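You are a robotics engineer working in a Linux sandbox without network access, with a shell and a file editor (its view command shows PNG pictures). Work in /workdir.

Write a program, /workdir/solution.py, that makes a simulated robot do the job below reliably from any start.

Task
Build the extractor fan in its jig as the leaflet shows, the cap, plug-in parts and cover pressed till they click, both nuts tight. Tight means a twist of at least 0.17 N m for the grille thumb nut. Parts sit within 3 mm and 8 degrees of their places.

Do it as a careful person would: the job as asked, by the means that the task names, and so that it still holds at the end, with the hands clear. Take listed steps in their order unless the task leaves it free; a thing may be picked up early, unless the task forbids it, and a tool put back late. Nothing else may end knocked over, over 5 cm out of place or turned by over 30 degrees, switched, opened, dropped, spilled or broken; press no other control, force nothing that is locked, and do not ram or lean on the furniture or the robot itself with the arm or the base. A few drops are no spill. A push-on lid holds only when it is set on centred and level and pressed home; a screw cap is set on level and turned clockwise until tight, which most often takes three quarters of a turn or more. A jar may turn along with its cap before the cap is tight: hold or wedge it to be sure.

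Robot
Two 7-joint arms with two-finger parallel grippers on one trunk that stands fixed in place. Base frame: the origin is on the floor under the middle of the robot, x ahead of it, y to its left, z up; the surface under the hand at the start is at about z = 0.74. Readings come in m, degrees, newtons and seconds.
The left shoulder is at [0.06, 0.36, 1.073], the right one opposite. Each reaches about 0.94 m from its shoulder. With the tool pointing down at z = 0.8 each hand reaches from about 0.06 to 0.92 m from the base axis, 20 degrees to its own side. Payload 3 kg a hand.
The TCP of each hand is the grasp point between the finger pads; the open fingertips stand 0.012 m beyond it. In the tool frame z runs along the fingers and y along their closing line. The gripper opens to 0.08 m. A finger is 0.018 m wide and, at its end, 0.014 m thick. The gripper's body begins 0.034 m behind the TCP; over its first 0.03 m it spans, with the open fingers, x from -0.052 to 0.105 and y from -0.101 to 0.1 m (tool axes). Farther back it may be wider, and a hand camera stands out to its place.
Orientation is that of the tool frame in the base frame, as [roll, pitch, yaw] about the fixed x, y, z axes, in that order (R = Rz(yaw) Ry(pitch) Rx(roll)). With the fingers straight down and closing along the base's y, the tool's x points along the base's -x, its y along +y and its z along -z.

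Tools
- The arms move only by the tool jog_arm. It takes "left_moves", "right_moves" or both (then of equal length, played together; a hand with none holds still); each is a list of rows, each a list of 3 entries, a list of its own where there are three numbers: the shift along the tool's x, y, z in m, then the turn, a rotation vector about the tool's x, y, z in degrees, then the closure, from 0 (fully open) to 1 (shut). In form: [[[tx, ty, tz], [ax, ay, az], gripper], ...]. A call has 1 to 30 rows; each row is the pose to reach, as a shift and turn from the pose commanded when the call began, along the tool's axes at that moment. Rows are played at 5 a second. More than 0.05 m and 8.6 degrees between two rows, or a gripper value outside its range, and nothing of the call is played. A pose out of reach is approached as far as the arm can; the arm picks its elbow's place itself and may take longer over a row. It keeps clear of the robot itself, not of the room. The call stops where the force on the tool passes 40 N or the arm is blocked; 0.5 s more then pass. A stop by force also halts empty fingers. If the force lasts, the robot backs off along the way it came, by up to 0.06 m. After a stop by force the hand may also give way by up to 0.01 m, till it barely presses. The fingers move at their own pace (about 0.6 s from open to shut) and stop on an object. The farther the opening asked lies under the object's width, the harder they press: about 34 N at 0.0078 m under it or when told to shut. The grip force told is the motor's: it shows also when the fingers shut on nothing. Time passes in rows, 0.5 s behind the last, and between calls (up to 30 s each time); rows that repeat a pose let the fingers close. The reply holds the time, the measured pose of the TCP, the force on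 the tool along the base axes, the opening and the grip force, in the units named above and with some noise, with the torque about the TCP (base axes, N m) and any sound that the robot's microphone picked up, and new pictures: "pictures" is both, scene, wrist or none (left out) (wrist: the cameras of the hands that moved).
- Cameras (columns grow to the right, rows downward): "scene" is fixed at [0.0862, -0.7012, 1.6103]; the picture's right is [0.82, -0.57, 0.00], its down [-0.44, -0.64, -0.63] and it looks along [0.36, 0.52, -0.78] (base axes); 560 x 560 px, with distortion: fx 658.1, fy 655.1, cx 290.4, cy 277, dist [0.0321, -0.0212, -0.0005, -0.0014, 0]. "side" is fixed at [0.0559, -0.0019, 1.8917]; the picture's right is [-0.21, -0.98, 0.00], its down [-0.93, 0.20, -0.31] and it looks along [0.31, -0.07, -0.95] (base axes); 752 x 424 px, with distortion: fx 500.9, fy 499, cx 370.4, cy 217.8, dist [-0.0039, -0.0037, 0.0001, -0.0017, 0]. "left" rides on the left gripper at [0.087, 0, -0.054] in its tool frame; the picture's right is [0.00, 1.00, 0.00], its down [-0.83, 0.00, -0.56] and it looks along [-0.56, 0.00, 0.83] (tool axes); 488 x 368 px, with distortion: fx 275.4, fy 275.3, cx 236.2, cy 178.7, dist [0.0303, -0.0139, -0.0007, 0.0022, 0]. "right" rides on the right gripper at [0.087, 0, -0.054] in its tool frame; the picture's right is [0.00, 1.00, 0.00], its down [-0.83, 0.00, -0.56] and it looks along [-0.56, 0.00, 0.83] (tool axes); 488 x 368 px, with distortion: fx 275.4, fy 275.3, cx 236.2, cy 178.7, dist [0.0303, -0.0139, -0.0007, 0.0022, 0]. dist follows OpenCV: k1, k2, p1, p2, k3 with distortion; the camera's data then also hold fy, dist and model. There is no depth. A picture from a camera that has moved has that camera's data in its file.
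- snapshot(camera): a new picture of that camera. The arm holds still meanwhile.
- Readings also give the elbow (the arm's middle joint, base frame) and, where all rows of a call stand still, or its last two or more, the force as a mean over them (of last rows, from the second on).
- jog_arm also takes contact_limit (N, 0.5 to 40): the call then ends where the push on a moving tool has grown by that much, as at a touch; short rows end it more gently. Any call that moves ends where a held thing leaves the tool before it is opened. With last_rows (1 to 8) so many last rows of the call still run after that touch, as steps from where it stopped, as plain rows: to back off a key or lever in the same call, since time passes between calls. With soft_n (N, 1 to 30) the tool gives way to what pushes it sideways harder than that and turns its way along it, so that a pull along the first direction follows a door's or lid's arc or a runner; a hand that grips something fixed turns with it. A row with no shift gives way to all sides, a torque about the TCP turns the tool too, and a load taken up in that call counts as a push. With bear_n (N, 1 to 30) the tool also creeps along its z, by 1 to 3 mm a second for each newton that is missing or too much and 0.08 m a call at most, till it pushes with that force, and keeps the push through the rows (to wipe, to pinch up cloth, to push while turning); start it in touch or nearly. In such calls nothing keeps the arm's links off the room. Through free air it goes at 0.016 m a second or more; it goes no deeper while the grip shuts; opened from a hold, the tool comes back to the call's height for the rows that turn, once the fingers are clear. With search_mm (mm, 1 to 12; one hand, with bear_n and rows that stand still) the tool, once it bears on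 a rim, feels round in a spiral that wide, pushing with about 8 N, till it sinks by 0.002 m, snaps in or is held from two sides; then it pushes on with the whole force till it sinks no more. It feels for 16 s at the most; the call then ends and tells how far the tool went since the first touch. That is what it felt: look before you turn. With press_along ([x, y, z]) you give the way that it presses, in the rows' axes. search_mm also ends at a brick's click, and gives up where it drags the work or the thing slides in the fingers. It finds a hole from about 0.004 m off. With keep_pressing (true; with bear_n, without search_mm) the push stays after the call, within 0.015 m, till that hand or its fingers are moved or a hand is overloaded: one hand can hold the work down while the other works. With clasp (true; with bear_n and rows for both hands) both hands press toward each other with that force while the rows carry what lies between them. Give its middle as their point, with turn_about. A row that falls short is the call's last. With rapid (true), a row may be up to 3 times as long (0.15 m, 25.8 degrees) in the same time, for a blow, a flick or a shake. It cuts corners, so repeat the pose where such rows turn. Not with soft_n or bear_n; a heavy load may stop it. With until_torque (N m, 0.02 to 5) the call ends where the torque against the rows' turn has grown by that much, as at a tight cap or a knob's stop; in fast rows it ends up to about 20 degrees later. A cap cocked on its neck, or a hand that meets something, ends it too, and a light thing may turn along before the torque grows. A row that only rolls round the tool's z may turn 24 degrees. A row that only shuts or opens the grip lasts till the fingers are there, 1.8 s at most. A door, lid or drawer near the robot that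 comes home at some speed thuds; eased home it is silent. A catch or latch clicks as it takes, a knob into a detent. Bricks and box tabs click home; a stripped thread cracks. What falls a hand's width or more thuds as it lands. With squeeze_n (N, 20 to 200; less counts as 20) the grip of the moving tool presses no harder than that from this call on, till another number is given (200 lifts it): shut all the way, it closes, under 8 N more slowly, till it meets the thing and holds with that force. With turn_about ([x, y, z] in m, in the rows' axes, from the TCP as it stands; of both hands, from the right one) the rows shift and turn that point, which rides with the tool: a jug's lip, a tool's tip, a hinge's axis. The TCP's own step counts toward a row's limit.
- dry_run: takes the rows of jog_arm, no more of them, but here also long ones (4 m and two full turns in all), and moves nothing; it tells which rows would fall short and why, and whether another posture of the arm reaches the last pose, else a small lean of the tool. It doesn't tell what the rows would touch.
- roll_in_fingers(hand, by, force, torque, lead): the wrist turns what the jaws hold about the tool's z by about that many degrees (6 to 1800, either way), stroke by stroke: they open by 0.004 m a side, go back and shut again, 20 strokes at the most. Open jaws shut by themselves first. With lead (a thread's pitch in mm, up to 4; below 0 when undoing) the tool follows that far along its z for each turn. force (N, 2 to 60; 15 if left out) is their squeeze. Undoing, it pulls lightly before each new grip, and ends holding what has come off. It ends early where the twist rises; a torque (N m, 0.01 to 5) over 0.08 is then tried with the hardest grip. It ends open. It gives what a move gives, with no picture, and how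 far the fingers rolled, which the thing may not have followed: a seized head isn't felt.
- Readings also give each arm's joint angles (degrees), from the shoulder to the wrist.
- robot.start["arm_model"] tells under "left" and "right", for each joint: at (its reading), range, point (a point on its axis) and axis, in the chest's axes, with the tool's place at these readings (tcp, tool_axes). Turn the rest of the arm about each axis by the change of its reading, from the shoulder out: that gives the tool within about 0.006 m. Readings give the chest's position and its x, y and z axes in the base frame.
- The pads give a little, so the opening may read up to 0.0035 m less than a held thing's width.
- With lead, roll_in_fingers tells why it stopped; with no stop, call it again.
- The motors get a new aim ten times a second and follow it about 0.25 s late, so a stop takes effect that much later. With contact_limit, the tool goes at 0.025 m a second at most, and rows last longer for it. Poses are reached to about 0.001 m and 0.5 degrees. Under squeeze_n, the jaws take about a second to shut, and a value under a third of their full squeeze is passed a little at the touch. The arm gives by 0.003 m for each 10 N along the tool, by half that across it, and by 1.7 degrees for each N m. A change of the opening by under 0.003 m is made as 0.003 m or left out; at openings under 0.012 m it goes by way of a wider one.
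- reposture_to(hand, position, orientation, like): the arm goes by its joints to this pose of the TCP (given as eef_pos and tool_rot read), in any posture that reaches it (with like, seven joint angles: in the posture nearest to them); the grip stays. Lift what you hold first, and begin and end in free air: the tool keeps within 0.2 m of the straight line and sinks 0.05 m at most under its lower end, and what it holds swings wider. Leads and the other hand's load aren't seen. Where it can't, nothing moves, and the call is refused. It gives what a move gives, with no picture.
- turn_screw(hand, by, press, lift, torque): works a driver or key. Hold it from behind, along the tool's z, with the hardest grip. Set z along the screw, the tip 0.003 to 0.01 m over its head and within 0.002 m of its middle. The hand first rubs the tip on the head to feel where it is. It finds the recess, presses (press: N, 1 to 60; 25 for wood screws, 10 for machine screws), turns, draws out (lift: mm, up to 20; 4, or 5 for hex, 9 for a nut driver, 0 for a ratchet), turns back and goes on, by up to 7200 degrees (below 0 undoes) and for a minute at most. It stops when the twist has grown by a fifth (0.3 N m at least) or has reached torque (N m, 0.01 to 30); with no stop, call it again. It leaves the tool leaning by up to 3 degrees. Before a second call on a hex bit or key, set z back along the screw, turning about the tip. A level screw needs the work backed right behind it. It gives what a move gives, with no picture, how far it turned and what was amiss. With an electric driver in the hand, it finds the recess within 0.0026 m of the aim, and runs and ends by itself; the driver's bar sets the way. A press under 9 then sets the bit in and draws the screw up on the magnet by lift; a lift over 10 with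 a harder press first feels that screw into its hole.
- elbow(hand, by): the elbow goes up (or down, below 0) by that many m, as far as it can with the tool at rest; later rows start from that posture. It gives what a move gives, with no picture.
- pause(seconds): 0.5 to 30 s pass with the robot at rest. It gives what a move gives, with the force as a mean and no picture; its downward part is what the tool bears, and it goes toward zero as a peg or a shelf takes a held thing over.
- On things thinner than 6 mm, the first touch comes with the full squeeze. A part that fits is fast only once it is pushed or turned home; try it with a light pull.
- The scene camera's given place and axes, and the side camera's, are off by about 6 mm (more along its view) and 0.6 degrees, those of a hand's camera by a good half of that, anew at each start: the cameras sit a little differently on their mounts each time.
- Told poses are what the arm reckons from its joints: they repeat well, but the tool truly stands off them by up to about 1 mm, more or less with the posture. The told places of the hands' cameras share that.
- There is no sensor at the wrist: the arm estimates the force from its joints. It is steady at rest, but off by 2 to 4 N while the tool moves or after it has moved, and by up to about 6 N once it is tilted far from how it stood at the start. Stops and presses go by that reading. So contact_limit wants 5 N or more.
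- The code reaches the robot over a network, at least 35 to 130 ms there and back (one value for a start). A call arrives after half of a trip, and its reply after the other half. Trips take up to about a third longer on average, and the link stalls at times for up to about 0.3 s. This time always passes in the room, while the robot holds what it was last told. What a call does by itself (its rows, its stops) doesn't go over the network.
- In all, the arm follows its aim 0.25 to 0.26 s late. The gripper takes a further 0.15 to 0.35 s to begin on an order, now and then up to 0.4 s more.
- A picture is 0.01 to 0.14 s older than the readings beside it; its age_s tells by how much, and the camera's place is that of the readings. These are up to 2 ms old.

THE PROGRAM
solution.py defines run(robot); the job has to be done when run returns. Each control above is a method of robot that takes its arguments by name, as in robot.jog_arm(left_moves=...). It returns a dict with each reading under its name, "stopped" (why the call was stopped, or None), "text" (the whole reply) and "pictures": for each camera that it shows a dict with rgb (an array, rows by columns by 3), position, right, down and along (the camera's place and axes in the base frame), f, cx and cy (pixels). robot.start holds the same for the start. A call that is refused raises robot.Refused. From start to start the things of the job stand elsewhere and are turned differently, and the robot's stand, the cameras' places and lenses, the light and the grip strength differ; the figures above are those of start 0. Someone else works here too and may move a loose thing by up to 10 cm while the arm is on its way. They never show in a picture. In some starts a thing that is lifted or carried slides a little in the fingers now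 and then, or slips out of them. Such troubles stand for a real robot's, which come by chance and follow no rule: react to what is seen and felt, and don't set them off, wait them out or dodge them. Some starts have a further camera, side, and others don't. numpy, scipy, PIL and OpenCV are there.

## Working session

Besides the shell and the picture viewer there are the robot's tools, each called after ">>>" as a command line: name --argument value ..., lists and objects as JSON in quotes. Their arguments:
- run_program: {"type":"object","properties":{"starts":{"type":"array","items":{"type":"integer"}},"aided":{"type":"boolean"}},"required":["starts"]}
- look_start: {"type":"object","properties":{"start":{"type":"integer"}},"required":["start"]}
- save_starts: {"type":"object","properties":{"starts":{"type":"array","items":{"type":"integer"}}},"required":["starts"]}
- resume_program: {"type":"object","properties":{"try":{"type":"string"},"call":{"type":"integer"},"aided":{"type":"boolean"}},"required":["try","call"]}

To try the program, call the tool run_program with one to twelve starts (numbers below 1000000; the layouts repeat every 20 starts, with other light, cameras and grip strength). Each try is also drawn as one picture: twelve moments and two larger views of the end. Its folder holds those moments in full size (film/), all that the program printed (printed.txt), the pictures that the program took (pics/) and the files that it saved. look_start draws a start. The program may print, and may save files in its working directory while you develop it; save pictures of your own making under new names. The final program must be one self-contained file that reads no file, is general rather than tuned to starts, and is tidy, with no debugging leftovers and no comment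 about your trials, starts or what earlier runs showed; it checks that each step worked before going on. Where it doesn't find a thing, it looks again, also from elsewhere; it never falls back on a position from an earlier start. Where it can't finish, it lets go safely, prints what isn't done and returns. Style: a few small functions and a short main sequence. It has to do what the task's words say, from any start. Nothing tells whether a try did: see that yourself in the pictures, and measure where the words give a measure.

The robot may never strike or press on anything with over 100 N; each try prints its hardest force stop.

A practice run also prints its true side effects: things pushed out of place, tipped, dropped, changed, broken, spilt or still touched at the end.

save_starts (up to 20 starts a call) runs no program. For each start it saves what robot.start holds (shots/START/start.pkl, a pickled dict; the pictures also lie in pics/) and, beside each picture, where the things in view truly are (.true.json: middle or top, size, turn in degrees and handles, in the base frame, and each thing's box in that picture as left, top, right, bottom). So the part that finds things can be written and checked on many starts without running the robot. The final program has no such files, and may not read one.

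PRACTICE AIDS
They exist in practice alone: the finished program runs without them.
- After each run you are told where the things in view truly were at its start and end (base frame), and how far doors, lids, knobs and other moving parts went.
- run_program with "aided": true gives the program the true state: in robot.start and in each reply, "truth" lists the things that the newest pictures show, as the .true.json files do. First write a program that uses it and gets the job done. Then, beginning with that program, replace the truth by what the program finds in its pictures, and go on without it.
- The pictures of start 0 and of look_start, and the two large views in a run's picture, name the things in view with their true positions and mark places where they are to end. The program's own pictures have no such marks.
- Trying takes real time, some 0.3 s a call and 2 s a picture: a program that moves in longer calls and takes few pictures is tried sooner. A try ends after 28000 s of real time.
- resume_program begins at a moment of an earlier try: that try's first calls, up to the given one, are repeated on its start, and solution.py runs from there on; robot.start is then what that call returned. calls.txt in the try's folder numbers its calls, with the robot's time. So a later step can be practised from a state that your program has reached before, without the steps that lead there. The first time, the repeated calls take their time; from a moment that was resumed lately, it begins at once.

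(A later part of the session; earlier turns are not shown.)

```bash
cd /workdir; wc -l src/*; cat src/a_geometry* src/b_models* src/c_vision*
```

```text
  115 src/a_geometry.py
  136 src/b_models.py
  169 src/c_vision.py
  161 src/d_search.py
  170 src/e_arm.py
  118 src/f_room.py
  118 src/g_looking.py
  204 src/h_handling.py
  120 src/i_fitting.py
 1311 total
"""Builds the extractor fan in its jig, in the order of the leaflet.

The hand cameras find the housing and the parts by fitting the outlines of simple models to
their pictures. The hands move over a height map of what was found, and each part is measured
in the fingers, set in, pressed or screwed home and then gauged.
"""
from collections import namedtuple
from contextlib import suppress
from copy import copy
from dataclasses import dataclass
from functools import cached_property, lru_cache
from itertools import cycle, product, takewhile

import cv2
import numpy as np
from numpy.linalg import inv, norm
from scipy.optimize import linear_sum_assignment, minimize
from scipy.spatial.transform import Rotation

MM = 0.001
TABLE = 0.74


class Setback(Exception):
    """A step went wrong in a way that looking again and retrying may mend."""


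class Stuck(Exception):
    """The job cannot go on."""


# ---------------------------------------------------------------- poses and shapes

def pose(position=(0, 0, 0), roll=0.0, pitch=0.0, yaw=0.0):
    T = np.eye(4)
    T[:3, :3] = Rotation.from_euler("xyz", [roll, pitch, yaw], degrees=True).as_matrix()
    T[:3, 3] = position
    return T


def shift(x=0.0, y=0.0, z=0.0):
    return pose((x, y, z))


def tool(position=(0, 0, 0), yaw=0.0, pitch=0.0):
    """A hand that points down, with its camera looking toward yaw. Pitch raises the camera."""
    return pose(position, 0, pitch + 180, yaw)


def nudged(T, x):
    """T shifted by x[:3] and turned about its origin by x[3:] (degrees), in the outer axes."""
    T = T.copy()
    T[:3, :3] = Rotation.from_rotvec(x[3:6], degrees=True).as_matrix() @ T[:3, :3]
    T[:3, 3] += x[:3]
    return T


def raised(T, height):
    return shift(z=max(height - T[2, 3], 0)) @ T


def carry(T, points):
    return np.asarray(points) @ T[:3, :3].T + T[:3, 3]


def heading(v):
    return np.degrees(np.arctan2(v[1], v[0]))


def yaw_of(T):
    """The yaw of a hand's pose."""
    return heading(T[:, 1]) - 90


def pitch_of(T):
    return np.degrees(np.arcsin(T[2, 0]))


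def rotation_vector(T):
    return Rotation.from_matrix(T[:3, :3]).as_rotvec(degrees=True)


def alike(A, B):
    return norm((A - B)[:3, 3]) < 8 * MM and norm(rotation_vector(A @ inv(B))) < 10


def wrap(angle, period=360):
    return (angle + period / 2) % period - period / 2


def cylinder(r, *heights, x=0, y=0):
    """Corner points in metres, from sizes in millimetres; one height gives a flat disc."""
    a = np.linspace(0, 2 * np.pi, 24 if r < 15 else 60, endpoint=False)
    return MM * np.array([(x + r * c, y + r * s, z) for z in heights for c, s in zip(np.cos(a), np.sin(a))])


def box(a, b, *heights, x=0, y=0):
    return MM * np.array([(x + i * a / 2, y + j * b / 2, z) for z in heights for i in (-1, 1) for j in (-1, 1)])


def lattice(x0, x1, y0, y1, *heights):
    """Points that fill rectangles at those heights, 8 mm apart at most."""
    xs, ys = (np.linspace(a, b, int(abs(b - a) / 8) + 2) for a, b in ((x0, x1), (y0, y1)))
    return MM * np.array(list(product(xs, ys, heights)))


# A convex piece of a model. Its outline is lighter or darker inside than outside (tone), or just
# differs, or is not looked for. It hides the outlines of pieces on its own or a lower layer.
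# A flat piece shows only from the side that it faces.
Shape = namedtuple("Shape", "points tone layer facing", defaults=[1])
LIGHT, DARK, DIFFERS, UNSEEN = 1, -1, 0, None


def unseen(shapes):
    return [shape._replace(tone=UNSEEN) for shape in shapes]


# ---------------------------------------------------------------- the fan, the leaflet and the hand

@dataclass(eq=False)
class Kind:
    """A kind of part, modelled as fitted, with its foot at the origin. Lengths are in millimetres."""
    name: str
    shapes: list
    tint: tuple          # log red and blue over green, and log brightness over the table's
    seats: list          # its foot's places in the housing's frame
    entry: float         # how far over its seat it may first touch
    grip: tuple          # the TCP's height over its foot, and its width there
    push: float          # newtons with which it is pressed home
    clicks: bool = False
    bore: float = 0      # the fingertips straddle so much when they press on its top
    period: float = 0    # the turn in degrees after which it is the same again; 0 if round
    spins: tuple = (0, 180)  # yaws of the hand over the seat that leave the fingers room
    lettered: bool = False

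    @cached_property
    def points(self):
        return np.concatenate([np.zeros((1, 3)), *(shape.points for shape in self.shapes)])

    @cached_property
    def size(self):
        return np.ptp(self.points, axis=0)

    @property
    def ways(self):
        """Turns about its x after which it looks the same but for its lettering."""
        return list(range(0, 360, 90 if self.size[1] > 0.02 else 180)) if self.lettered else [0]


def place(x, y, z, yaw=0):
    return pose(MM * np.array([x, y, z]), yaw=yaw)


def plug_in(name, depth, width, tint, x):
    shapes = [Shape(box(depth - 0.2, width - 0.2, 0, 23.8), DIFFERS, 0), Shape(box(depth - 0.4, width - 0.4, 23.8), DIFFERS, 1)]
    return Kind(name, shapes, tint, [place(x, -69, 0)], 6.5, (24, width), 30, clicks=True, period=90 if depth == width else 180, lettered=True)


# The housing's frame lies in the middle of its plate, with the row of sockets along x at -y.
PLATE = 73 * MM
STUDS = [(49, -24), (-49, 74)]
HOUSING = [Shape(box(144, 200, 7), LIGHT, 0),
           Shape(cylinder(47.85, 0, y=25), DARK, 1),
           Shape(cylinder(12.3, 0, 9.3, x=14.1, y=-69), DARK, 1),
           *[Shape(box(a + 6.6, b + 6.6, 0, 6.5, x=x, y=-69), DARK, 1) for a, b, x in ((16, 24, -45), (16, 16, -16), (14, 26, 45.1))],
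           *[Shape(cylinder(3, 0, 50, x=x, y=y), DIFFERS, 2) for x, y in STUDS]]
STUD_TIPS = [Shape(cylinder(3, 38, 50, x=x, y=y), DIFFERS, 0) for x, y in STUDS]
JIG = [Shape(points, UNSEEN, -1) for points in (box(180, 238, -73, -63), box(170, 92, -73, 7), box(102, 228, -73, 7), box(146, 202, -73, 7))]
LEAFLET = [Shape(box(6, 420, 0, 8.25 * (k + 1), x=6 * k + 3), UNSEEN, 0) for k in range(32)]

MOTOR = Kind("motor", [Shape(cylinder(19.8, 1, 35.5), DIFFERS, 0), Shape(cylinder(20.1, 36), DIFFERS, 1), Shape(cylinder(3, 36, 70), DIFFERS, 2)],
             (0.03, -0.12, -0.25), [place(0, 25, -51)], 17, (60, 6), 12)
IMPELLER = Kind("impeller", [Shape(cylinder(43, 2, 15), UNSEEN, 0), Shape(cylinder(14.8, 24.6), DIFFERS, 1), Shape(cylinder(3.3, 25.2), DARK, 2)],
                (-0.6, 0.48, -0.5), [place(0, 25, -15.5)], 34.5, (29.5, 28), 30, bore=9)
CAP = Kind("shaft cap", [Shape(np.r_[cylinder(9.6, 0), cylinder(9.9, 9.3), cylinder(8.4, 12.3), cylinder(5, 14)], DARK, 0)],
           (-0.04, -0.18, -1.7), [place(0, 25, 10)], 9, (15, 19), 30, clicks=True)
SENSOR = plug_in("damp sensor", 16, 16, (0.14, -1.15, 0.6), -16)
TIMER = plug_in("timer module", 16, 24, (-0.7, -0.76, 0), -45)
TERMINAL = plug_in("terminal block", 14, 26, (0.72, -0.76, 0.1), 45.1)
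CAPACITOR = Kind("capacitor", [Shape(cylinder(8.7, 0, 26.3), DIFFERS, 0), Shape(cylinder(7, 27), LIGHT, 1)],
                 (0.08, 0.14, -0.45), [place(14.1, -69, 0)], 9.3, (27, 17), 30)
COVER = Kind("wiring cover", [Shape(box(119.5, 39.6, 0, 32), DIFFERS, 0), Shape(box(119.5, 39.6, 32), DIFFERS, 1)],
             (0, -0.07, 0.2), [place(0, -69, 0)], 27, (27, 40), 30, clicks=True, period=180)
SPACER = Kind("spacer", [Shape(cylinder(7.7, 0, 30), DARK, 0)],
              (-0.08, -0.15, -1.9), [place(x, y, 0) for x, y in STUDS], 50, (33, 14.5), 8, bore=8, spins=(90, -90))
GRILLE = Kind("grille", [Shape(cylinder(55, 0, 4.7), LIGHT, 0), Shape(cylinder(17, 17.2), DIFFERS, 1), Shape(cylinder(15, 18), UNSEEN, -1),
                         *[Shape(cylinder(8.9, 0, 4.7, x=x), LIGHT, 0) for x in (69.3, -69.3)],
                         *[Shape(cylinder(3.6, 4.7, x=x), DARK, 1) for x in (69.3, -69.3)]],
              (0.07, -0.11, 0.55), [place(0, 25, 30, yaw=-45)], 20, (19.5, 33), 8, period=180, spins=(0, 180, 30, -30, 150, 210))
NUT = Kind("thumb nut", [Shape(np.r_[cylinder(6.8, 0), cylinder(12.1, 4.5, 13)], DIFFERS, 0), Shape(cylinder(12.2, 13.4), DIFFERS, 1),
                         Shape(cylinder(3.4, 14), DARK, 2), Shape(cylinder(12.2, 5), DIFFERS, 1, -1),
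                         Shape(cylinder(6.9, 0.2), DIFFERS, 2, -1), Shape(cylinder(3.1, 0.2), DARK, 3, -1)],
           (0.04, -0.15, 0.35), [place(x, y, 35) for x, y in STUDS], 15, (15.5, 24), 6, bore=9, spins=(90, -90))
KINDS = [MOTOR, IMPELLER, CAP, SENSOR, TIMER, TERMINAL, CAPACITOR, COVER, SPACER, GRILLE, NUT]
STEPS = [(kind, seat) for kind in KINDS for seat in kind.seats]


def fingers(width):
    """What the fingers hide from their camera, in the tool's frame."""
    half = width / MM / 2
    return [Shape(points, UNSEEN, 0) for s in (1, -1) for points in (
        box(19, 16, -9, 12.5, y=s * (half + 7.5)), np.r_[box(19, 10, -5, y=s * (half + 11)), box(24, 22, -26, -45, y=s * (half + 17))])]


LENS = MM * np.array([87, 0, -54])
GRIPPER = np.concatenate([lattice(-20, 20, -101, 101, -35), lattice(-26, 26, -101, 101, -55), lattice(-32, 32, -101, 101, -80, -115),
                          lattice(-53, -30, -16, 16, -49, -67, -85), lattice(75, 101, -13, 13, -51), lattice(25, 114, -13, 13, -74, -95),
                          cylinder(50, -115), cylinder(65, -160, -200, -240, -280), cylinder(30, -115, -160, y=62)])


@lru_cache
def hand_points(width):
    """The bulk of the hand at that opening, in the tool's frame."""
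    half = width / MM / 2
    finger = np.r_[lattice(-9, 9, half, half + 14, 12, -8), lattice(-11, 11, half + 8, half + 26, -25)]
    return np.r_[GRIPPER, finger, finger * [1, -1, 1]]


@dataclass(eq=False)
class Thing:
    kind: Kind
    pose: np.ndarray

    @property
    def body(self):
        return self.pose, self.kind.shapes

    @property
    def middle(self):
        return carry(self.pose, [0, 0, self.kind.size[2] / 2])

    @property
    def upright(self):
        return self.pose[2, 2] > 0.9

    @property
    def inverted(self):
        return bool(self.pose[2, 2] < -0.9)


def rolled(thing, angle):
    """The thing turned about its middle, round its own x."""
    middle = shift(z=thing.kind.size[2] / 2)
    return Thing(thing.kind, thing.pose @ middle @ pose(roll=angle) @ inv(middle))


def resting(kind, turn, spot, table):
    """A thing, turned as given, that rests on the table with its middle over the spot."""
    thing = Thing(kind, turn.copy())
    thing.pose[:3, 3] += [*(spot[:2] - thing.middle[:2]), table - carry(thing.pose, kind.points)[:, 2].min()]
    return thing


# ---------------------------------------------------------------- pictures

class View:
    """A picture from a hand camera, with the hand's pose at that moment."""

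    def __init__(self, picture, arm):
        self.arm, self.tool, self.fingers = arm, arm.pose, fingers(arm.width)
        self.told = shift(*picture["position"])
        self.told[:3, :3] = Rotation.from_matrix(np.c_[picture["right"], picture["down"], picture["along"]]).as_matrix()
        self.focal = np.array([picture["f"], picture.get("fy", picture["f"])])
        self.centre = np.array([picture["cx"], picture["cy"]])
        self.distortion = picture.get("dist", [0] * 5)
        self.image = cv2.GaussianBlur(picture["rgb"].astype("f4"), (0, 0), 0.7)
        self.size = np.array(self.image.shape[1::-1])

    @property
    def camera(self):
        return self.told @ self.arm.mount

    def project(self, local):
        """Pixels of points given in the camera's own frame."""
        x, y = np.moveaxis(local[..., :2] / np.maximum(local[..., 2:], 0.01), -1, 0)
        k1, k2, p1, p2, k3 = self.distortion
        r = np.minimum(x * x + y * y, 1.5)
        gain = 1 + r * (k1 + r * (k2 + r * k3)) + 2 * (p1 * np.clip(y, -1, 1) + p2 * np.clip(x, -1, 1))
        return self.centre + self.focal * np.stack([x * gain + p2 * r, y * gain + p1 * r], -1)

    def pixels(self, points):
        return self.project(carry(inv(self.camera), points))

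    def mask(self, T, shapes, corner=(0, 0), size=None):
        """The pixels that the shapes cover, in the whole picture or in a window of it."""
        mask = np.zeros((self.size if size is None else size)[::-1], "u1")
        for shape in shapes:
            outline = np.clip(self.pixels(carry(T, shape.points)) - corner, -9999, 9999)
            cv2.fillConvexPoly(mask, cv2.convexHull(np.int32(outline * 16)), 1, shift=4)
        return mask > 0

    def sample(self, image, points):
        """Values of an image of this view at a grid of places; NaN outside the picture."""
        at = self.pixels(points).astype("f4")
        return cv2.remap(image, at[..., 0], at[..., 1], cv2.INTER_LINEAR, borderValue=(np.nan,) * 4)

    def features(self):
        """Per pixel: how surely it isn't teal table, its log red and blue tint, its log brightness."""
        r, g, b = np.moveaxis(self.image, 2, 0)
        teal = (g - r > 0.15 * g + 3) & (np.abs(b - 0.88 * g) < 0.15 * g)
        red, blue, green = (np.median(v[teal]) for v in (r / (g + 1), b / (g + 1), g))
        around = cv2.medianBlur(g.astype("u1"), 31)
        sign = np.max([r - g * (1 + red) / 2 + 3, np.abs(b - g * blue) - 0.14 * g - 3, np.minimum(0.45 * around, 0.33 * green) - g], 0)
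        low, high = cv2.erode(sign, np.ones((5, 5))), cv2.dilate(sign, np.ones((5, 5)))
        sign -= (low < 0) * np.maximum(0.4 * high + 0.6 * low, 0)  # puts a blurred edge back in its place
        solid = np.clip(0.5 + sign / (4 + 0.08 * g), 0, 1)
        out = np.dstack([solid, np.log((r + 4) / (g + 4)), np.log((b + 4) / (g + 4)), np.log((g + 4) / green)])
        out[self.mask(self.tool, self.fingers)] = np.nan
        return out.astype("f4")


def outline_marks(view, bodies):
    """Points along the visible outlines of bodies, each a (pose in the camera's frame, shapes).

    A row holds the body's number, the point in the body's frame, the outward normal in the
    picture, the tone and a weight, by which small pieces count too. A later body hides an earlier one.
    """
    pieces = []
    for number, (T, shapes) in enumerate(bodies):
        for shape in shapes:
            local = carry(T, shape.points)
            if not np.ptp(shape.points[:, 2]) and local[0] @ T[:3, 2] * shape.facing > 0:
                continue
            depth = np.maximum(local[:, 2], 0.01)
            flat = local[:, :2] / depth[:, None] * view.focal
            hull = cv2.convexHull(flat.astype("f4"), returnPoints=False)[:, 0]
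            sides = np.roll(flat[hull], -1, 0) - flat[hull]
            lengths = norm(sides, axis=1) + 1e-9
            normals = sides[:, ::-1] * [1, -1] / lengths[:, None]
            pieces.append(((number, shape.layer), shape, hull, flat[hull], sides, lengths, normals, depth))
    rows = [np.zeros((0, 8))]
    for piece in pieces:
        rank, shape, hull, corners, sides, lengths, normals, depth = piece
        if shape.tone is UNSEEN:
            continue
        run = np.r_[0, np.cumsum(lengths)]
        along = np.arange(1.5, run[-1], max(3.0, run[-1] / 400))
        side = np.searchsorted(run, along) - 1
        t = (along - run[side]) / lengths[side]
        at = corners[side] + t[:, None] * sides[side]
        shown = (np.abs(at + view.centre - view.size / 2) < view.size / 2 - 8).all(1)
        for other in pieces:
            if other is not piece and other[0] >= rank:
                shown &= (at @ other[6].T - (other[3] * other[6]).sum(1)).max(1) > 2
        a, b = hull[side], np.roll(hull, -1)[side]
        t = (t * depth[a] / (t * depth[a] + (1 - t) * depth[b]))[:, None]
        points = shape.points[a] * (1 - t) + shape.points[b] * t
        each = np.ones_like(t)
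        rows.append(np.c_[each * rank[0], points, normals[side], each * shape.tone, each * 25 / max(shown.sum(), 25)][shown])
    return np.concatenate(rows)


def mark_pixels(view, bodies, marks):
    T = np.array([T for T, _ in bodies])[marks[:, 0].astype(int)]
    return view.project(np.einsum("nij,nj->ni", T[:, :3, :3], marks[:, 1:4]) + T[:, :3, 3])


def nearest_edges(view, at, marks, reach):
    """For each mark, the pixel of the best edge within reach along its normal, and a weight."""
    if not len(marks):
        return at, np.zeros(0)
    normals, tone = marks[:, 4:6], marks[:, 6:7]
    steps = np.arange(-reach - 1, reach + 1.1, 0.5)
    profile = 0
    for k in (-1, 0, 1):
        line = (at + k * normals[:, ::-1] * [1, -1])[:, None] + steps[:, None] * normals[:, None]
        profile += cv2.remap(view.image, line.astype("f4"), None, cv2.INTER_CUBIC, borderMode=cv2.BORDER_REPLICATE) / 3
    drop = profile[:, :-2] - profile[:, 2:]
    drop = np.where(tone == DIFFERS, np.sqrt((drop ** 2).mean(2)), tone * drop[..., 1:].mean(2))
    before, here, after, steps = drop[:, :-2], drop[:, 1:-1], drop[:, 2:], steps[2:-2]
    peaks = here * ((here >= before) & (here > after))
    best = np.arange(len(at)), np.argmax(peaks * np.exp(-0.5 * (steps / reach) ** 2), 1)
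    bend = np.minimum(before[best] - 2 * here[best] + after[best], -1e-6)
    offset = steps[best[1]] + np.clip(0.25 * (before[best] - after[best]) / bend, -0.25, 0.25)
    return at + offset[:, None] * normals, np.clip((peaks[best] - 1.5) / 5, 0, 1)


def fit_outlines(scenes, spread, reaches=(8, 5, 3, 2, 2)):
    """Finds the x, near zero within its spread, at which scenes(x) lie best on the pictures' edges.

    scenes(x) gives (view, bodies) pairs. Returns x and each body's share of outline on an edge.
    """
    spread = np.array(spread, float)
    free = np.diag(spread)[spread > 0]
    x = np.zeros(len(spread))
    for reach in reaches:
        found = []
        for view, bodies in scenes(x):
            marks = outline_marks(view, bodies)
            found.append((marks, *nearest_edges(view, mark_pixels(view, bodies, marks), marks, reach)))

        def misses(x):
            return np.concatenate([((mark_pixels(view, bodies, marks) - edges) * marks[:, 4:6]).sum(1)
                                   for (view, bodies), (marks, edges, _) in zip(scenes(x), found)])

        strength, miss = np.concatenate([f[2] for f in found]), misses(x)
        slope = np.stack([(misses(x + 0.01 * f) - miss) / 0.01 for f in free], 1)
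        step = np.zeros(len(free))
        for scale in np.geomspace(reach, max(0.5, reach / 5), 8):
            weighted = slope.T * strength / (1 + ((miss + slope @ step) / scale) ** 2) ** 2
            step = -np.linalg.solve(weighted @ slope + np.eye(len(free)), weighted @ miss + x[spread > 0] / spread[spread > 0])
        x += step @ free
    hit = (np.abs(misses(x)) < 1.2) & (strength > 0.2)
    owner, weight = np.concatenate([f[0] for f in found])[:, [0, 7]].T
    return x, [weight[hit & (owner == k)].sum() / max(10, weight[owner == k].sum()) for k in range(len(bodies))]


def best_fit(scenes, spread, starts):
    """The best of the first body's outline fits from several starts. The first start wins close calls."""
    fits = []
    for start in starts:
        x, hits = fit_outlines(lambda x: scenes(start + x), spread, (4, 3, 2, 2))
        fits.append((hits[0] - 0.1 * bool(fits), start + x, hits[0]))
    return max(fits, key=lambda fit: fit[0])[1:]


def seen_from(view, bodies, mount=np.zeros(6)):
    """The scene of a view: the bodies, given in the base frame, and the fingers before them."""
    back = inv(view.camera @ nudged(np.eye(4), mount))
    return view, [(back @ T, shapes) for T, shapes in [*bodies, (view.tool, view.fingers)]]
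```

```bash
cd /workdir; cat src/d_search* src/e_arm* src/f_room*
```

```text
# ---------------------------------------------------------------- finding things

CELL = 2 * MM
GRID = np.stack(np.meshgrid(np.arange(0, 1.3, CELL), np.arange(-0.9, 0.9, CELL)), -1)


def cells(points):
    """Column and row in the maps of the table."""
    return (np.asarray(points)[..., :2] - GRID[0, 0]) / CELL


def value_at(maps, points):
    column, row = np.clip(cells(points).round().astype(int), 0, np.array(GRID.shape[1::-1]) - 1).T
    return maps[..., row, column]


def paint(canvas, points, value):
    cv2.fillConvexPoly(canvas, cv2.convexHull(np.int32(cells(points) * 16)), value, shift=4)
    return canvas


def grown(image, radius):
    return cv2.dilate(image, cv2.getStructuringElement(cv2.MORPH_ELLIPSE, (2 * round(radius) + 1,) * 2))


def level_maps(views, images, height):
    """The images as they show the level at that height, from above."""
    points = np.dstack([GRID, np.full(GRID.shape[:2], height)])
    return np.array([view.sample(image, points) for view, image in zip(views, images)])


def spot_housing(views):
    """The rough pose of the housing, by matching its pattern of light and dark from above."""
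    maps = level_maps(views, [view.features()[..., 3] for view in views], TABLE + PLATE)
    light = np.nansum(np.clip(maps, -1, 1), 0) / np.maximum(np.isfinite(maps).sum(0), 1)
    light = cv2.resize(light.astype("f4"), None, fx=0.5, fy=0.5, interpolation=cv2.INTER_AREA)
    matches = []
    for yaw in range(0, 360, 4):
        pattern = np.zeros((140, 140), "f4")
        for shape in HOUSING[:-2]:
            paint(pattern, carry(pose([*GRID[0, 0] + 69.5 * CELL, 0], yaw=yaw), shape.points), max(shape.tone, 0))
        pattern = cv2.resize(pattern, (70, 70), interpolation=cv2.INTER_AREA)
        _, score, _, corner = cv2.minMaxLoc(cv2.matchTemplate(light, pattern - pattern.mean(), cv2.TM_CCORR))
        matches.append((score, yaw, corner))
    _, yaw, corner = max(matches)
    return pose([*GRID[0, 0] + (2 * np.array(corner) + 69.5) * CELL, TABLE + PLATE], yaw=yaw)


def carve(views, features, height):
    """Maps of where every view sees something at that height, and of the table's extent."""
    maps = level_maps(views, [f[..., 0] for f in features], height)
    count = np.isfinite(maps).sum(0)
    lowest = np.sort(np.nan_to_num(maps, nan=1), 0)
    solid = np.where(count > 3, (lowest[0] + lowest[1]) / 2, lowest[0]) > 0.5
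    _, labels, stats, _ = cv2.connectedComponentsWithStats(cv2.erode(np.uint8(~solid), np.ones((5, 5))))
    table = paint(np.zeros(solid.shape, "u1"), GRID[labels == 1 + np.argmax(stats[1:, 4])], 1) > 0
    return solid & (count > 1) & (grown(np.uint8(~table), 5) == 0), table


def patches(solid):
    """The places covered by each connected patch of a map, the largest first."""
    solid = cv2.morphologyEx(np.uint8(solid), cv2.MORPH_OPEN, np.ones((3, 3)))
    _, labels, stats, _ = cv2.connectedComponentsWithStats(solid)
    return [GRID[labels == k] for k in 1 + np.argsort(-stats[1:, 4])]


def spot_leaflet(edge):
    """The leaflet's pose, from the longest straight line among places at the near edges of things."""
    def densest(values, width):
        low = np.sort(values)
        low = low[np.argmax(np.searchsorted(low, low + width) - np.arange(len(low)))]
        return (values >= low) & (values < low + width)

    fronts = []
    for yaw in np.arange(-60, 60, 0.25):
        local = edge @ pose(yaw=yaw)[:2, :2]
        line = local[densest(local[:, 0], 4 * MM)]
        fronts.append((yaw, line[densest(line[:, 1], 0.43)]))
    yaw, front = max(fronts, key=lambda f: len(f[1]))
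    if len(front) < 80:
        raise Setback("the leaflet was not made out")
    return pose(yaw=yaw) @ shift(front[:, 0].min(), (front[:, 1].min() + front[:, 1].max()) / 2, TABLE)


def likeness(thing, views, features):
    """How well a thing's silhouette and tint agree with the views: about 1 at best."""
    inner, outer = [np.zeros((0, 4))], [np.zeros(0)]
    for view, feature in zip(views, features):
        at = view.pixels(carry(thing.pose, thing.kind.points))
        low, high = np.clip([at.min(0) - 8, at.max(0) + 9], 0, view.size).astype(int)
        if (high - low > 12).all():
            window = feature[low[1]:high[1], low[0]:high[0]]
            inside = view.mask(*thing.body, low, high - low)
            band = (grown(np.uint8(inside), 4) > 0) & ~inside
            inner.append(window[inside & np.isfinite(window[..., 0])])
            outer.append(window[band & np.isfinite(window[..., 0]), 0])
    inner, outer = np.concatenate(inner), np.concatenate(outer)
    if inner[:, 0].sum() < 20:
        return -1
    solid = inner[inner[:, 0] >= inner[:, 0].mean() - 1e-6, 1:]
    light = np.median(solid[:, 2])
    colour, own = np.median(solid[solid[:, 2] >= light, :2], 0), np.array(thing.kind.tint[:2])
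    deeper = np.clip(colour @ own / (own @ own), 1, 2)  # colours are deeper from near by
    errors = np.abs([*colour - deeper * own, (light - thing.kind.tint[2]) * (norm(own) < 0.5)])
    return inner[:, 0].mean() - outer.sum() / max(len(outer), 20) - norm(np.maximum(errors - [0.15, 0.15, 0.4], 0) * [1, 1, 0.3])


def settled(thing, views, features):
    """The thing shifted and turned to where it is most like the views, and that likeness."""
    def trial(x):
        yaw = x[2] if thing.kind.period or not thing.upright else 0
        return Thing(thing.kind, shift(*thing.middle + [x[0], x[1], 0]) @ pose(yaw=yaw) @ shift(*-thing.middle) @ thing.pose)

    steps = np.r_[np.diag([4 * MM, 4 * MM, 8]), np.zeros((1, 3))]
    best = minimize(lambda x: -likeness(trial(x), views, features), np.zeros(3), method="Nelder-Mead",
                    options={"initial_simplex": steps, "maxfev": 50})
    return trial(best.x), -best.fun


def attitudes(kind):
    """The ways in which a part of this kind can rest, the most usual first."""
    if kind.lettered:
        return [pose(pitch=90), pose()]
    return [pose()] if kind in (IMPELLER, GRILLE, COVER) else [pose(), pose(pitch=90)]


def best_guess(kind, attitude, spot, table, views, features):
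    """The likeliest thing of that kind and attitude near the spot, and its likeness."""
    turns = range(0, 180, 5 if kind in (GRILLE, COVER) else 15) if kind.period else [0] if attitude[2, 2] > 0.5 else range(0, 360, 20)
    rated = [(likeness(thing, views, features), thing) for thing in (resting(kind, pose(yaw=yaw) @ attitude, spot, table) for yaw in turns)]
    score, thing = max(rated, key=lambda r: r[0])
    return settled(thing, views, features) if score > 0.15 else (thing, score)


def name_parts(found, wanted, views, features, table, doubts):
    """Matches the patches to the wanted kinds. Returns the parts and the patches left over.

    A kind counts for less at a place where it is among the doubts.
    """
    things, scores = {}, np.zeros((len(found), len(wanted)))
    for (k, patch), kind in product(enumerate(found), set(wanted)):
        columns = [other is kind for other in wanted]
        trust = 0.5 ** sum(doubt.kind is kind and norm(doubt.middle[:2] - patch.mean(0)) < 0.02 for doubt in doubts)
        for rank, attitude in enumerate(attitudes(kind)):
            if 0.2 < len(patch) * CELL ** 2 / np.prod(np.ptp(carry(attitude, kind.points), axis=0)[:2]) < 2.5:
                thing, score = best_guess(kind, attitude, patch.mean(0), table, views, features)
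                score = trust * (score - 0.3 - rank * (0.05 if kind.lettered else 0.12))
                if score > scores[k, columns].max():
                    things[k, kind], scores[k, columns] = thing, score
    pairs = {k: wanted[n] for k, n in zip(*linear_sum_assignment(-scores ** 2)) if scores[k, n]}
    return [things[pair] for pair in pairs.items()], [patch for k, patch in enumerate(found) if k not in pairs]


def lettering(view, thing):
    """The contrast of the writing on a thing's top face: under 1 where there is only the picture's grain."""
    a, b, height = thing.kind.size
    x, y = np.meshgrid(np.linspace(-0.3, 0.3, 24) * a, np.linspace(-0.33, 0.33, 24) * b)
    face = view.sample(view.image, carry(thing.pose, np.dstack([x, y, 0 * x + height])))[..., :2].mean(2)
    return 4 * (face - face.mean(0) - face.mean(1, keepdims=True) + face.mean()).std() / np.sqrt(face.mean() + 40)


# ---------------------------------------------------------------- the arms

class Arm:
    def __init__(self, robot, side):
        self.robot, self.side, self.reply = robot, side, robot.start
        self.sign = 1 if side == "left" else -1
        self.shoulder = np.add(robot.start["chest position"], robot.start["arm_model"][side]["point"][1])
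        self.home = tool((0.45, 0.54 * self.sign, TABLE + 0.36))
        self.mount = np.eye(4)  # corrects the told pose of its camera
        self.aim, self.opening = self.pose, self.width  # as last commanded
        self.held = None  # a Thing, posed in the tool's frame
        self.pitch = 0  # of the hand when it took that
        self.clicked = False

    @property
    def pose(self):
        return pose(self.reply[f"{self.side}_eef_pos"], *self.reply[f"{self.side}_tool_rot"])

    @property
    def width(self):
        return self.reply[f"{self.side}_width"]

    @property
    def joints(self):
        return self.reply[f"{self.side}_joint angles"]

    @property
    def points(self):
        load = [carry(self.held.pose, self.held.kind.points)] if self.held else []
        return np.concatenate([hand_points(max(self.width, self.opening)), *load])

    def twist(self, T, near=0):
        """About how far the last joint stands from the middle of its range at that pose."""
        return near + wrap(yaw_of(T) - heading(T[:3, 3] - self.shoulder) + 45 * self.sign - near)

    def ease(self, T):
        """1 if the pose is well within the arm's reach and the wrist's range, under 0 if outside."""
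        span = carry(inv(T), self.shoulder) + [0, 0, 0.207]
        reach = np.hypot(span[2], norm(span[:2]) - 0.088)
        return min(1, (0.712 - reach) / 0.07, (reach - 0.24) / 0.1, (155 - abs(self.twist(T))) / 35)

    @property
    def tangled(self):
        """True if the elbow or the wrist has wandered far from its usual posture."""
        return abs(self.joints[2]) > 50 or (abs(self.joints[4]) > 90 and self.joints[5] < 0)

    def path(self, goal, step=0.045, turn=8, start=None):
        """Poses on the way to the goal. They swing round the shoulder and keep the wrist in its range."""
        start = self.aim if start is None else start
        near = np.clip(self.sign * (self.joints[4] + self.joints[6] + 45), -25, 25)
        a, b = start[:3, 3] - self.shoulder, goal[:3, 3] - self.shoulder
        swing, spin = heading(b) - heading(a), wrap(yaw_of(goal) - yaw_of(start))
        if abs(spin) > 15 or abs(swing) > 20:
            spin = swing + self.twist(goal) - self.twist(start, near)
        lean = rotation_vector(pose(yaw=-spin) @ goal @ inv(start))
        outward = carry(pose(yaw=-swing), b) - a
        length = np.hypot(norm(outward), np.radians(swing) * max(norm(a[:2]), norm(b[:2])))
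        count = int(max(length / step, (abs(spin) + norm(lean)) / turn)) + 1
        poses = []
        for t in np.arange(1, count + 1) / count:
            poses.append(pose(yaw=t * spin) @ nudged(start, np.r_[0, 0, 0, t * lean]))
            poses[-1][:3, 3] = self.shoulder + carry(pose(yaw=t * swing), a + t * outward)
        return poses

    def crossing(self, start, goal, step=0.045, turn=8):
        """Poses on the way across the table. A leaning hand is righted to turn, or its wrist may wind into a dead end."""
        turning = abs(wrap(yaw_of(goal) - yaw_of(start))) > 20
        poses = [start]
        for T in [tool(end[:3, 3], yaw_of(end)) for end in (start, goal) if turning] + [goal]:
            poses += self.path(T, step, turn, poses[-1])
        return poses[1:]

    def rows(self, poses):
        closure = float(np.clip(1 - self.opening / 0.08, 0, 1))
        steps = [inv(self.aim) @ T for T in poses]
        return {f"{self.side}_moves": [[T[:3, 3].round(6).tolist(), rotation_vector(T).round(4).tolist(), closure] for T in steps]}

    def reaches(self, goals):
        """Asks the robot whether the hand gets to each goal in turn, by way of points over them."""
        poses = [raised(self.aim, TABLE + 0.14)]
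        for goal in goals:
            over = raised(goal, TABLE + 0.14)
            poses += [*self.crossing(poses[-1], over, 0.15, 60), goal, over]
        try:
            return "every row is in reach" in self.robot.dry_run(**self.rows(poses))["text"]
        except self.robot.Refused:
            return False

    def untangle(self):
        """Rises as far as it can, and goes home by its joints, into the posture that it had at the start."""
        self.aim = self.pose
        self.play(self.path(raised(self.aim, self.home[2, 3])))
        with suppress(self.robot.Refused):
            self.take_in(self.robot.reposture_to(hand=self.side, position=self.home[:3, 3].tolist(), orientation=[180, 0, 180],
                                                 like=list(self.robot.start[f"{self.side}_joint angles"])))
        self.aim = self.pose

    def take_in(self, reply):
        """Keeps a reply's readings. True if its call ran to the end."""
        self.reply = reply
        self.clicked |= any(line.startswith("heard") and "snap" in line for line in reply["text"].splitlines())
        if "now the measured one" in reply["text"]:
            self.aim = self.pose
        if self.held and (self.width < 0.5 * min(self.held.kind.grip[1] * MM, *self.held.kind.size) or "left the tool" in reply["text"]):
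            name, self.held = self.held.kind.name, None
            raise Setback(f"the {name} slipped out of the fingers")
        return not reply["stopped"]

    def play(self, poses, **options):
        for k in range(0, len(poses), 20):
            reply = self.robot.jog_arm(**self.rows(poses[k:k + 20]), **options)
            self.aim = poses[k:k + 20][-1]
            if not self.take_in(reply):
                return False
        return True

    def go(self, goal, step=0.045):
        self.follow(self.path(goal, step))

    def follow(self, poses):
        """Moves through free air. Any gap between aim and hand that has crept in is worked off."""
        goal = poses[-1]
        if not self.play(poses):
            self.aim = self.pose
            raise Setback(f"the {self.side} hand was stopped on its way")
        miss = np.r_[(self.pose - goal)[:3, 3], rotation_vector(self.pose @ inv(goal))]
        self.aim = nudged(goal, miss * (0.25 if norm(miss[:3]) < 2 * MM and norm(miss[3:]) < 1.5 else 1))
        if norm(miss[:3]) > 0.02 or norm(miss[3:]) > 6:
            raise Setback(f"the {self.side} hand fell short")

    def level_aim(self):
        """After a touch or a push, the command lies at the hand's height."""
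        self.aim = shift(z=(self.pose - self.aim)[2, 3]) @ self.aim

    def feel(self, goal, step=0.004):
        """Moves slowly down to the goal. True if it touched something on the way."""
        touched = not self.play(self.path(goal, step), contact_limit=6)
        if touched:
            self.level_aim()
        return touched

    def stay(self, rows, **options):
        return self.play([self.aim] * rows, **options)

    def bear(self, force):
        """Pushes down with that force until the hand sinks no more."""
        for _ in range(5):
            before = self.pose[2, 3]
            self.stay(8, bear_n=force)
            if before - self.pose[2, 3] < 0.5 * MM:
                break

    def ease_off(self):
        self.stay(8, bear_n=1)
        self.level_aim()

    def shove(self):
        """Pushes down slowly, up to the arm's own force stop."""
        self.ease_off()
        self.play(self.path(shift(z=-0.02) @ self.aim, 0.002))

    def set_fingers(self, opening):
        self.opening = opening
        self.stay(3)

    def view(self):
        self.stay(1, pictures="wrist")
        return View(self.reply["pictures"][self.side], self)


# ---------------------------------------------------------------- what is known of the room

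MARGINS = MM * np.array([3, 6, 10, 16])

HOVER = 0.045  # from so far over a grasp the hand has a near look

# An arm, the hand's pose at the table, its opening there, any poses that it must reach next, and what else speaks for it.
Plan = namedtuple("Plan", "arm at opening then bonus", defaults=[(), 0])


class Room:
    def __init__(self, robot):
        self.arms = [Arm(robot, "right"), Arm(robot, "left")]
        self.housing = self.table = self.leaflet = self.extent = None
        self.loose, self.clutter = [], []
        self.doubts, self.tried = [], []  # Things that a near look did not bear out; Plans that came to nothing
        self.fitted = []  # Things, posed in the housing's frame
        self.offsets = cycle((0, 0.04, -0.04, 0.08))  # of the places from which the table is looked over

    def fan(self, T):
        """The bodies of the fan as far as it is built, with its housing at T."""
        parts = [(T @ thing.pose, unseen(thing.kind.shapes) if thing.pose[2, 3] < 0 else thing.kind.shapes) for thing in self.fitted]
        return [(T, HOUSING), *parts, (T, STUD_TIPS)]

    def fixtures(self):
        return [(self.housing, JIG), *self.fan(self.housing), (self.leaflet, LEAFLET)]

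    def features(self, view, *things):
        """The view's features where neither jig nor leaflet fill it, and where those things should be."""
        features = view.features()
        fixed, spared = (np.any([view.mask(*body) for body in bodies], 0) for bodies in (self.fixtures(), [thing.body for thing in things]))
        features[fixed & ~spared] = np.nan
        return features

    def relief(self, without=None):
        """The height of what stands at each place of the table's map; zero where it is bare."""
        if self.leaflet is None:
            return np.full(GRID.shape[:2], TABLE + 0.27, "f4")
        bodies = self.fixtures() + [thing.body for thing in self.loose if thing is not without]
        solids = [carry(T, shape.points) for T, shapes in bodies for shape in shapes] + self.clutter
        relief = np.zeros(GRID.shape[:2], "f4")
        for points in sorted(solids, key=lambda p: p[:, 2].max()):
            paint(relief, points, points[:, 2].max())
        return relief

    def space(self, relief):
        """How much room there is round each place: tall things want most, the table's edge least."""
        return CELL * np.minimum.reduce([cv2.distanceTransform(np.uint8(free), cv2.DIST_L2, 5) + lead / CELL for free, lead in (
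            (relief == 0, 0.03), (relief < self.table + 0.05, 0), (self.extent, 0.04))])

    def judge(self, without=None, sweep=(0, 0, 0)):
        """A function that rates plans by the arm's ease and by the room left to the hand, all along
        its sweep, and to its camera's view. It gives 0 for a plan that won't do."""
        relief = self.relief(without)
        steps = np.linspace((0, 0), sweep[:2], int(norm(sweep) / 0.004) + 1) / CELL
        relief = np.max([np.roll(relief, -step.round().astype(int), (1, 0)) for step in steps], 0)
        floors = np.array([np.maximum(grown(relief, margin / CELL) + margin, self.table + 0.5 * MM) for margin in MARGINS])

        def rate(plan):
            ease = min(plan.arm.ease(T) for T in (plan.at, *plan.then))
            if ease <= 0 or any(plan.arm is old.arm and alike(plan.at, old.at) for old in self.tried):
                return 0
            line_of_sight = np.linspace(plan.at[:3, 3], carry(plan.at, LENS) + [0, 0, HOVER], 16)[3:]
            room = np.mean(overlap(floors, np.r_[carry(plan.at, hand_points(round(plan.opening, 3))), line_of_sight]) < 0)
            return room and min(ease, room) + 0.1 * (ease + room)

        return rate

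    def choose(self, plans, without=None, sweep=(0, 0, 0)):
        """The best of the plans that the robot says it can reach, if any will do."""
        rated = [(rating + plan.bonus, plan) for rating, plan in zip(map(self.judge(without, sweep), plans), plans) if rating]
        for _, plan in sorted(rated, key=lambda r: -r[0])[:30]:
            self.make_way(plan.arm)
            if plan.arm.tangled and not plan.arm.held:
                self.park(plan.arm)
            if plan.arm.reaches([plan.at, *plan.then]):
                return plan
        return None

    def free_spots(self, arm, count=60):
        """Places on the table with much room round them, within the arm's reach and not far from its hand."""
        spots = GRID[::12, ::12].reshape(-1, 2)
        far = norm(spots - arm.shoulder[:2], axis=1)
        worth = np.minimum(value_at(self.space(self.relief()), spots), 0.13) - 0.1 * norm(spots - arm.pose[:2, 3], axis=1)
        return spots[np.argsort(-worth + (far < 0.45) + (far > 0.66))[:count]]

    def route(self, arm, goal):
        """Takes the hand up, over all that lies between, and down to the goal."""
        floor = np.maximum(grown(self.relief(), MARGINS[-1] / CELL), TABLE + 0.025) + 0.02
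        points = arm.points
        height = max(T[2, 3] + overlap(floor, carry(T, points)) for T in [arm.aim, *arm.crossing(arm.aim, goal, 0.01, 5)])
        if height > arm.aim[2, 3]:
            arm.go(raised(arm.aim, height))
        arm.follow(arm.crossing(arm.aim, raised(goal, height)))
        if height > goal[2, 3]:
            arm.go(goal)

    def park(self, arm):
        """Takes the hand home, and there eases the arm's posture if need be."""
        if not alike(arm.pose, arm.home):
            with suppress(Setback):
                self.route(arm, arm.home)
            if not alike(arm.pose, arm.home) or arm.tangled or abs(arm.joints[2]) > 25:
                arm.untangle()

    def make_way(self, arm):
        self.park(self.arms[arm is self.arms[0]])

    def travel(self, arm, goal):
        self.make_way(arm)
        self.route(arm, goal)


def overlap(floor, points):
    """How far the points must rise to clear a map of heights, or each of several."""
    return (value_at(floor, points) - points[:, 2]).max(-1)
```

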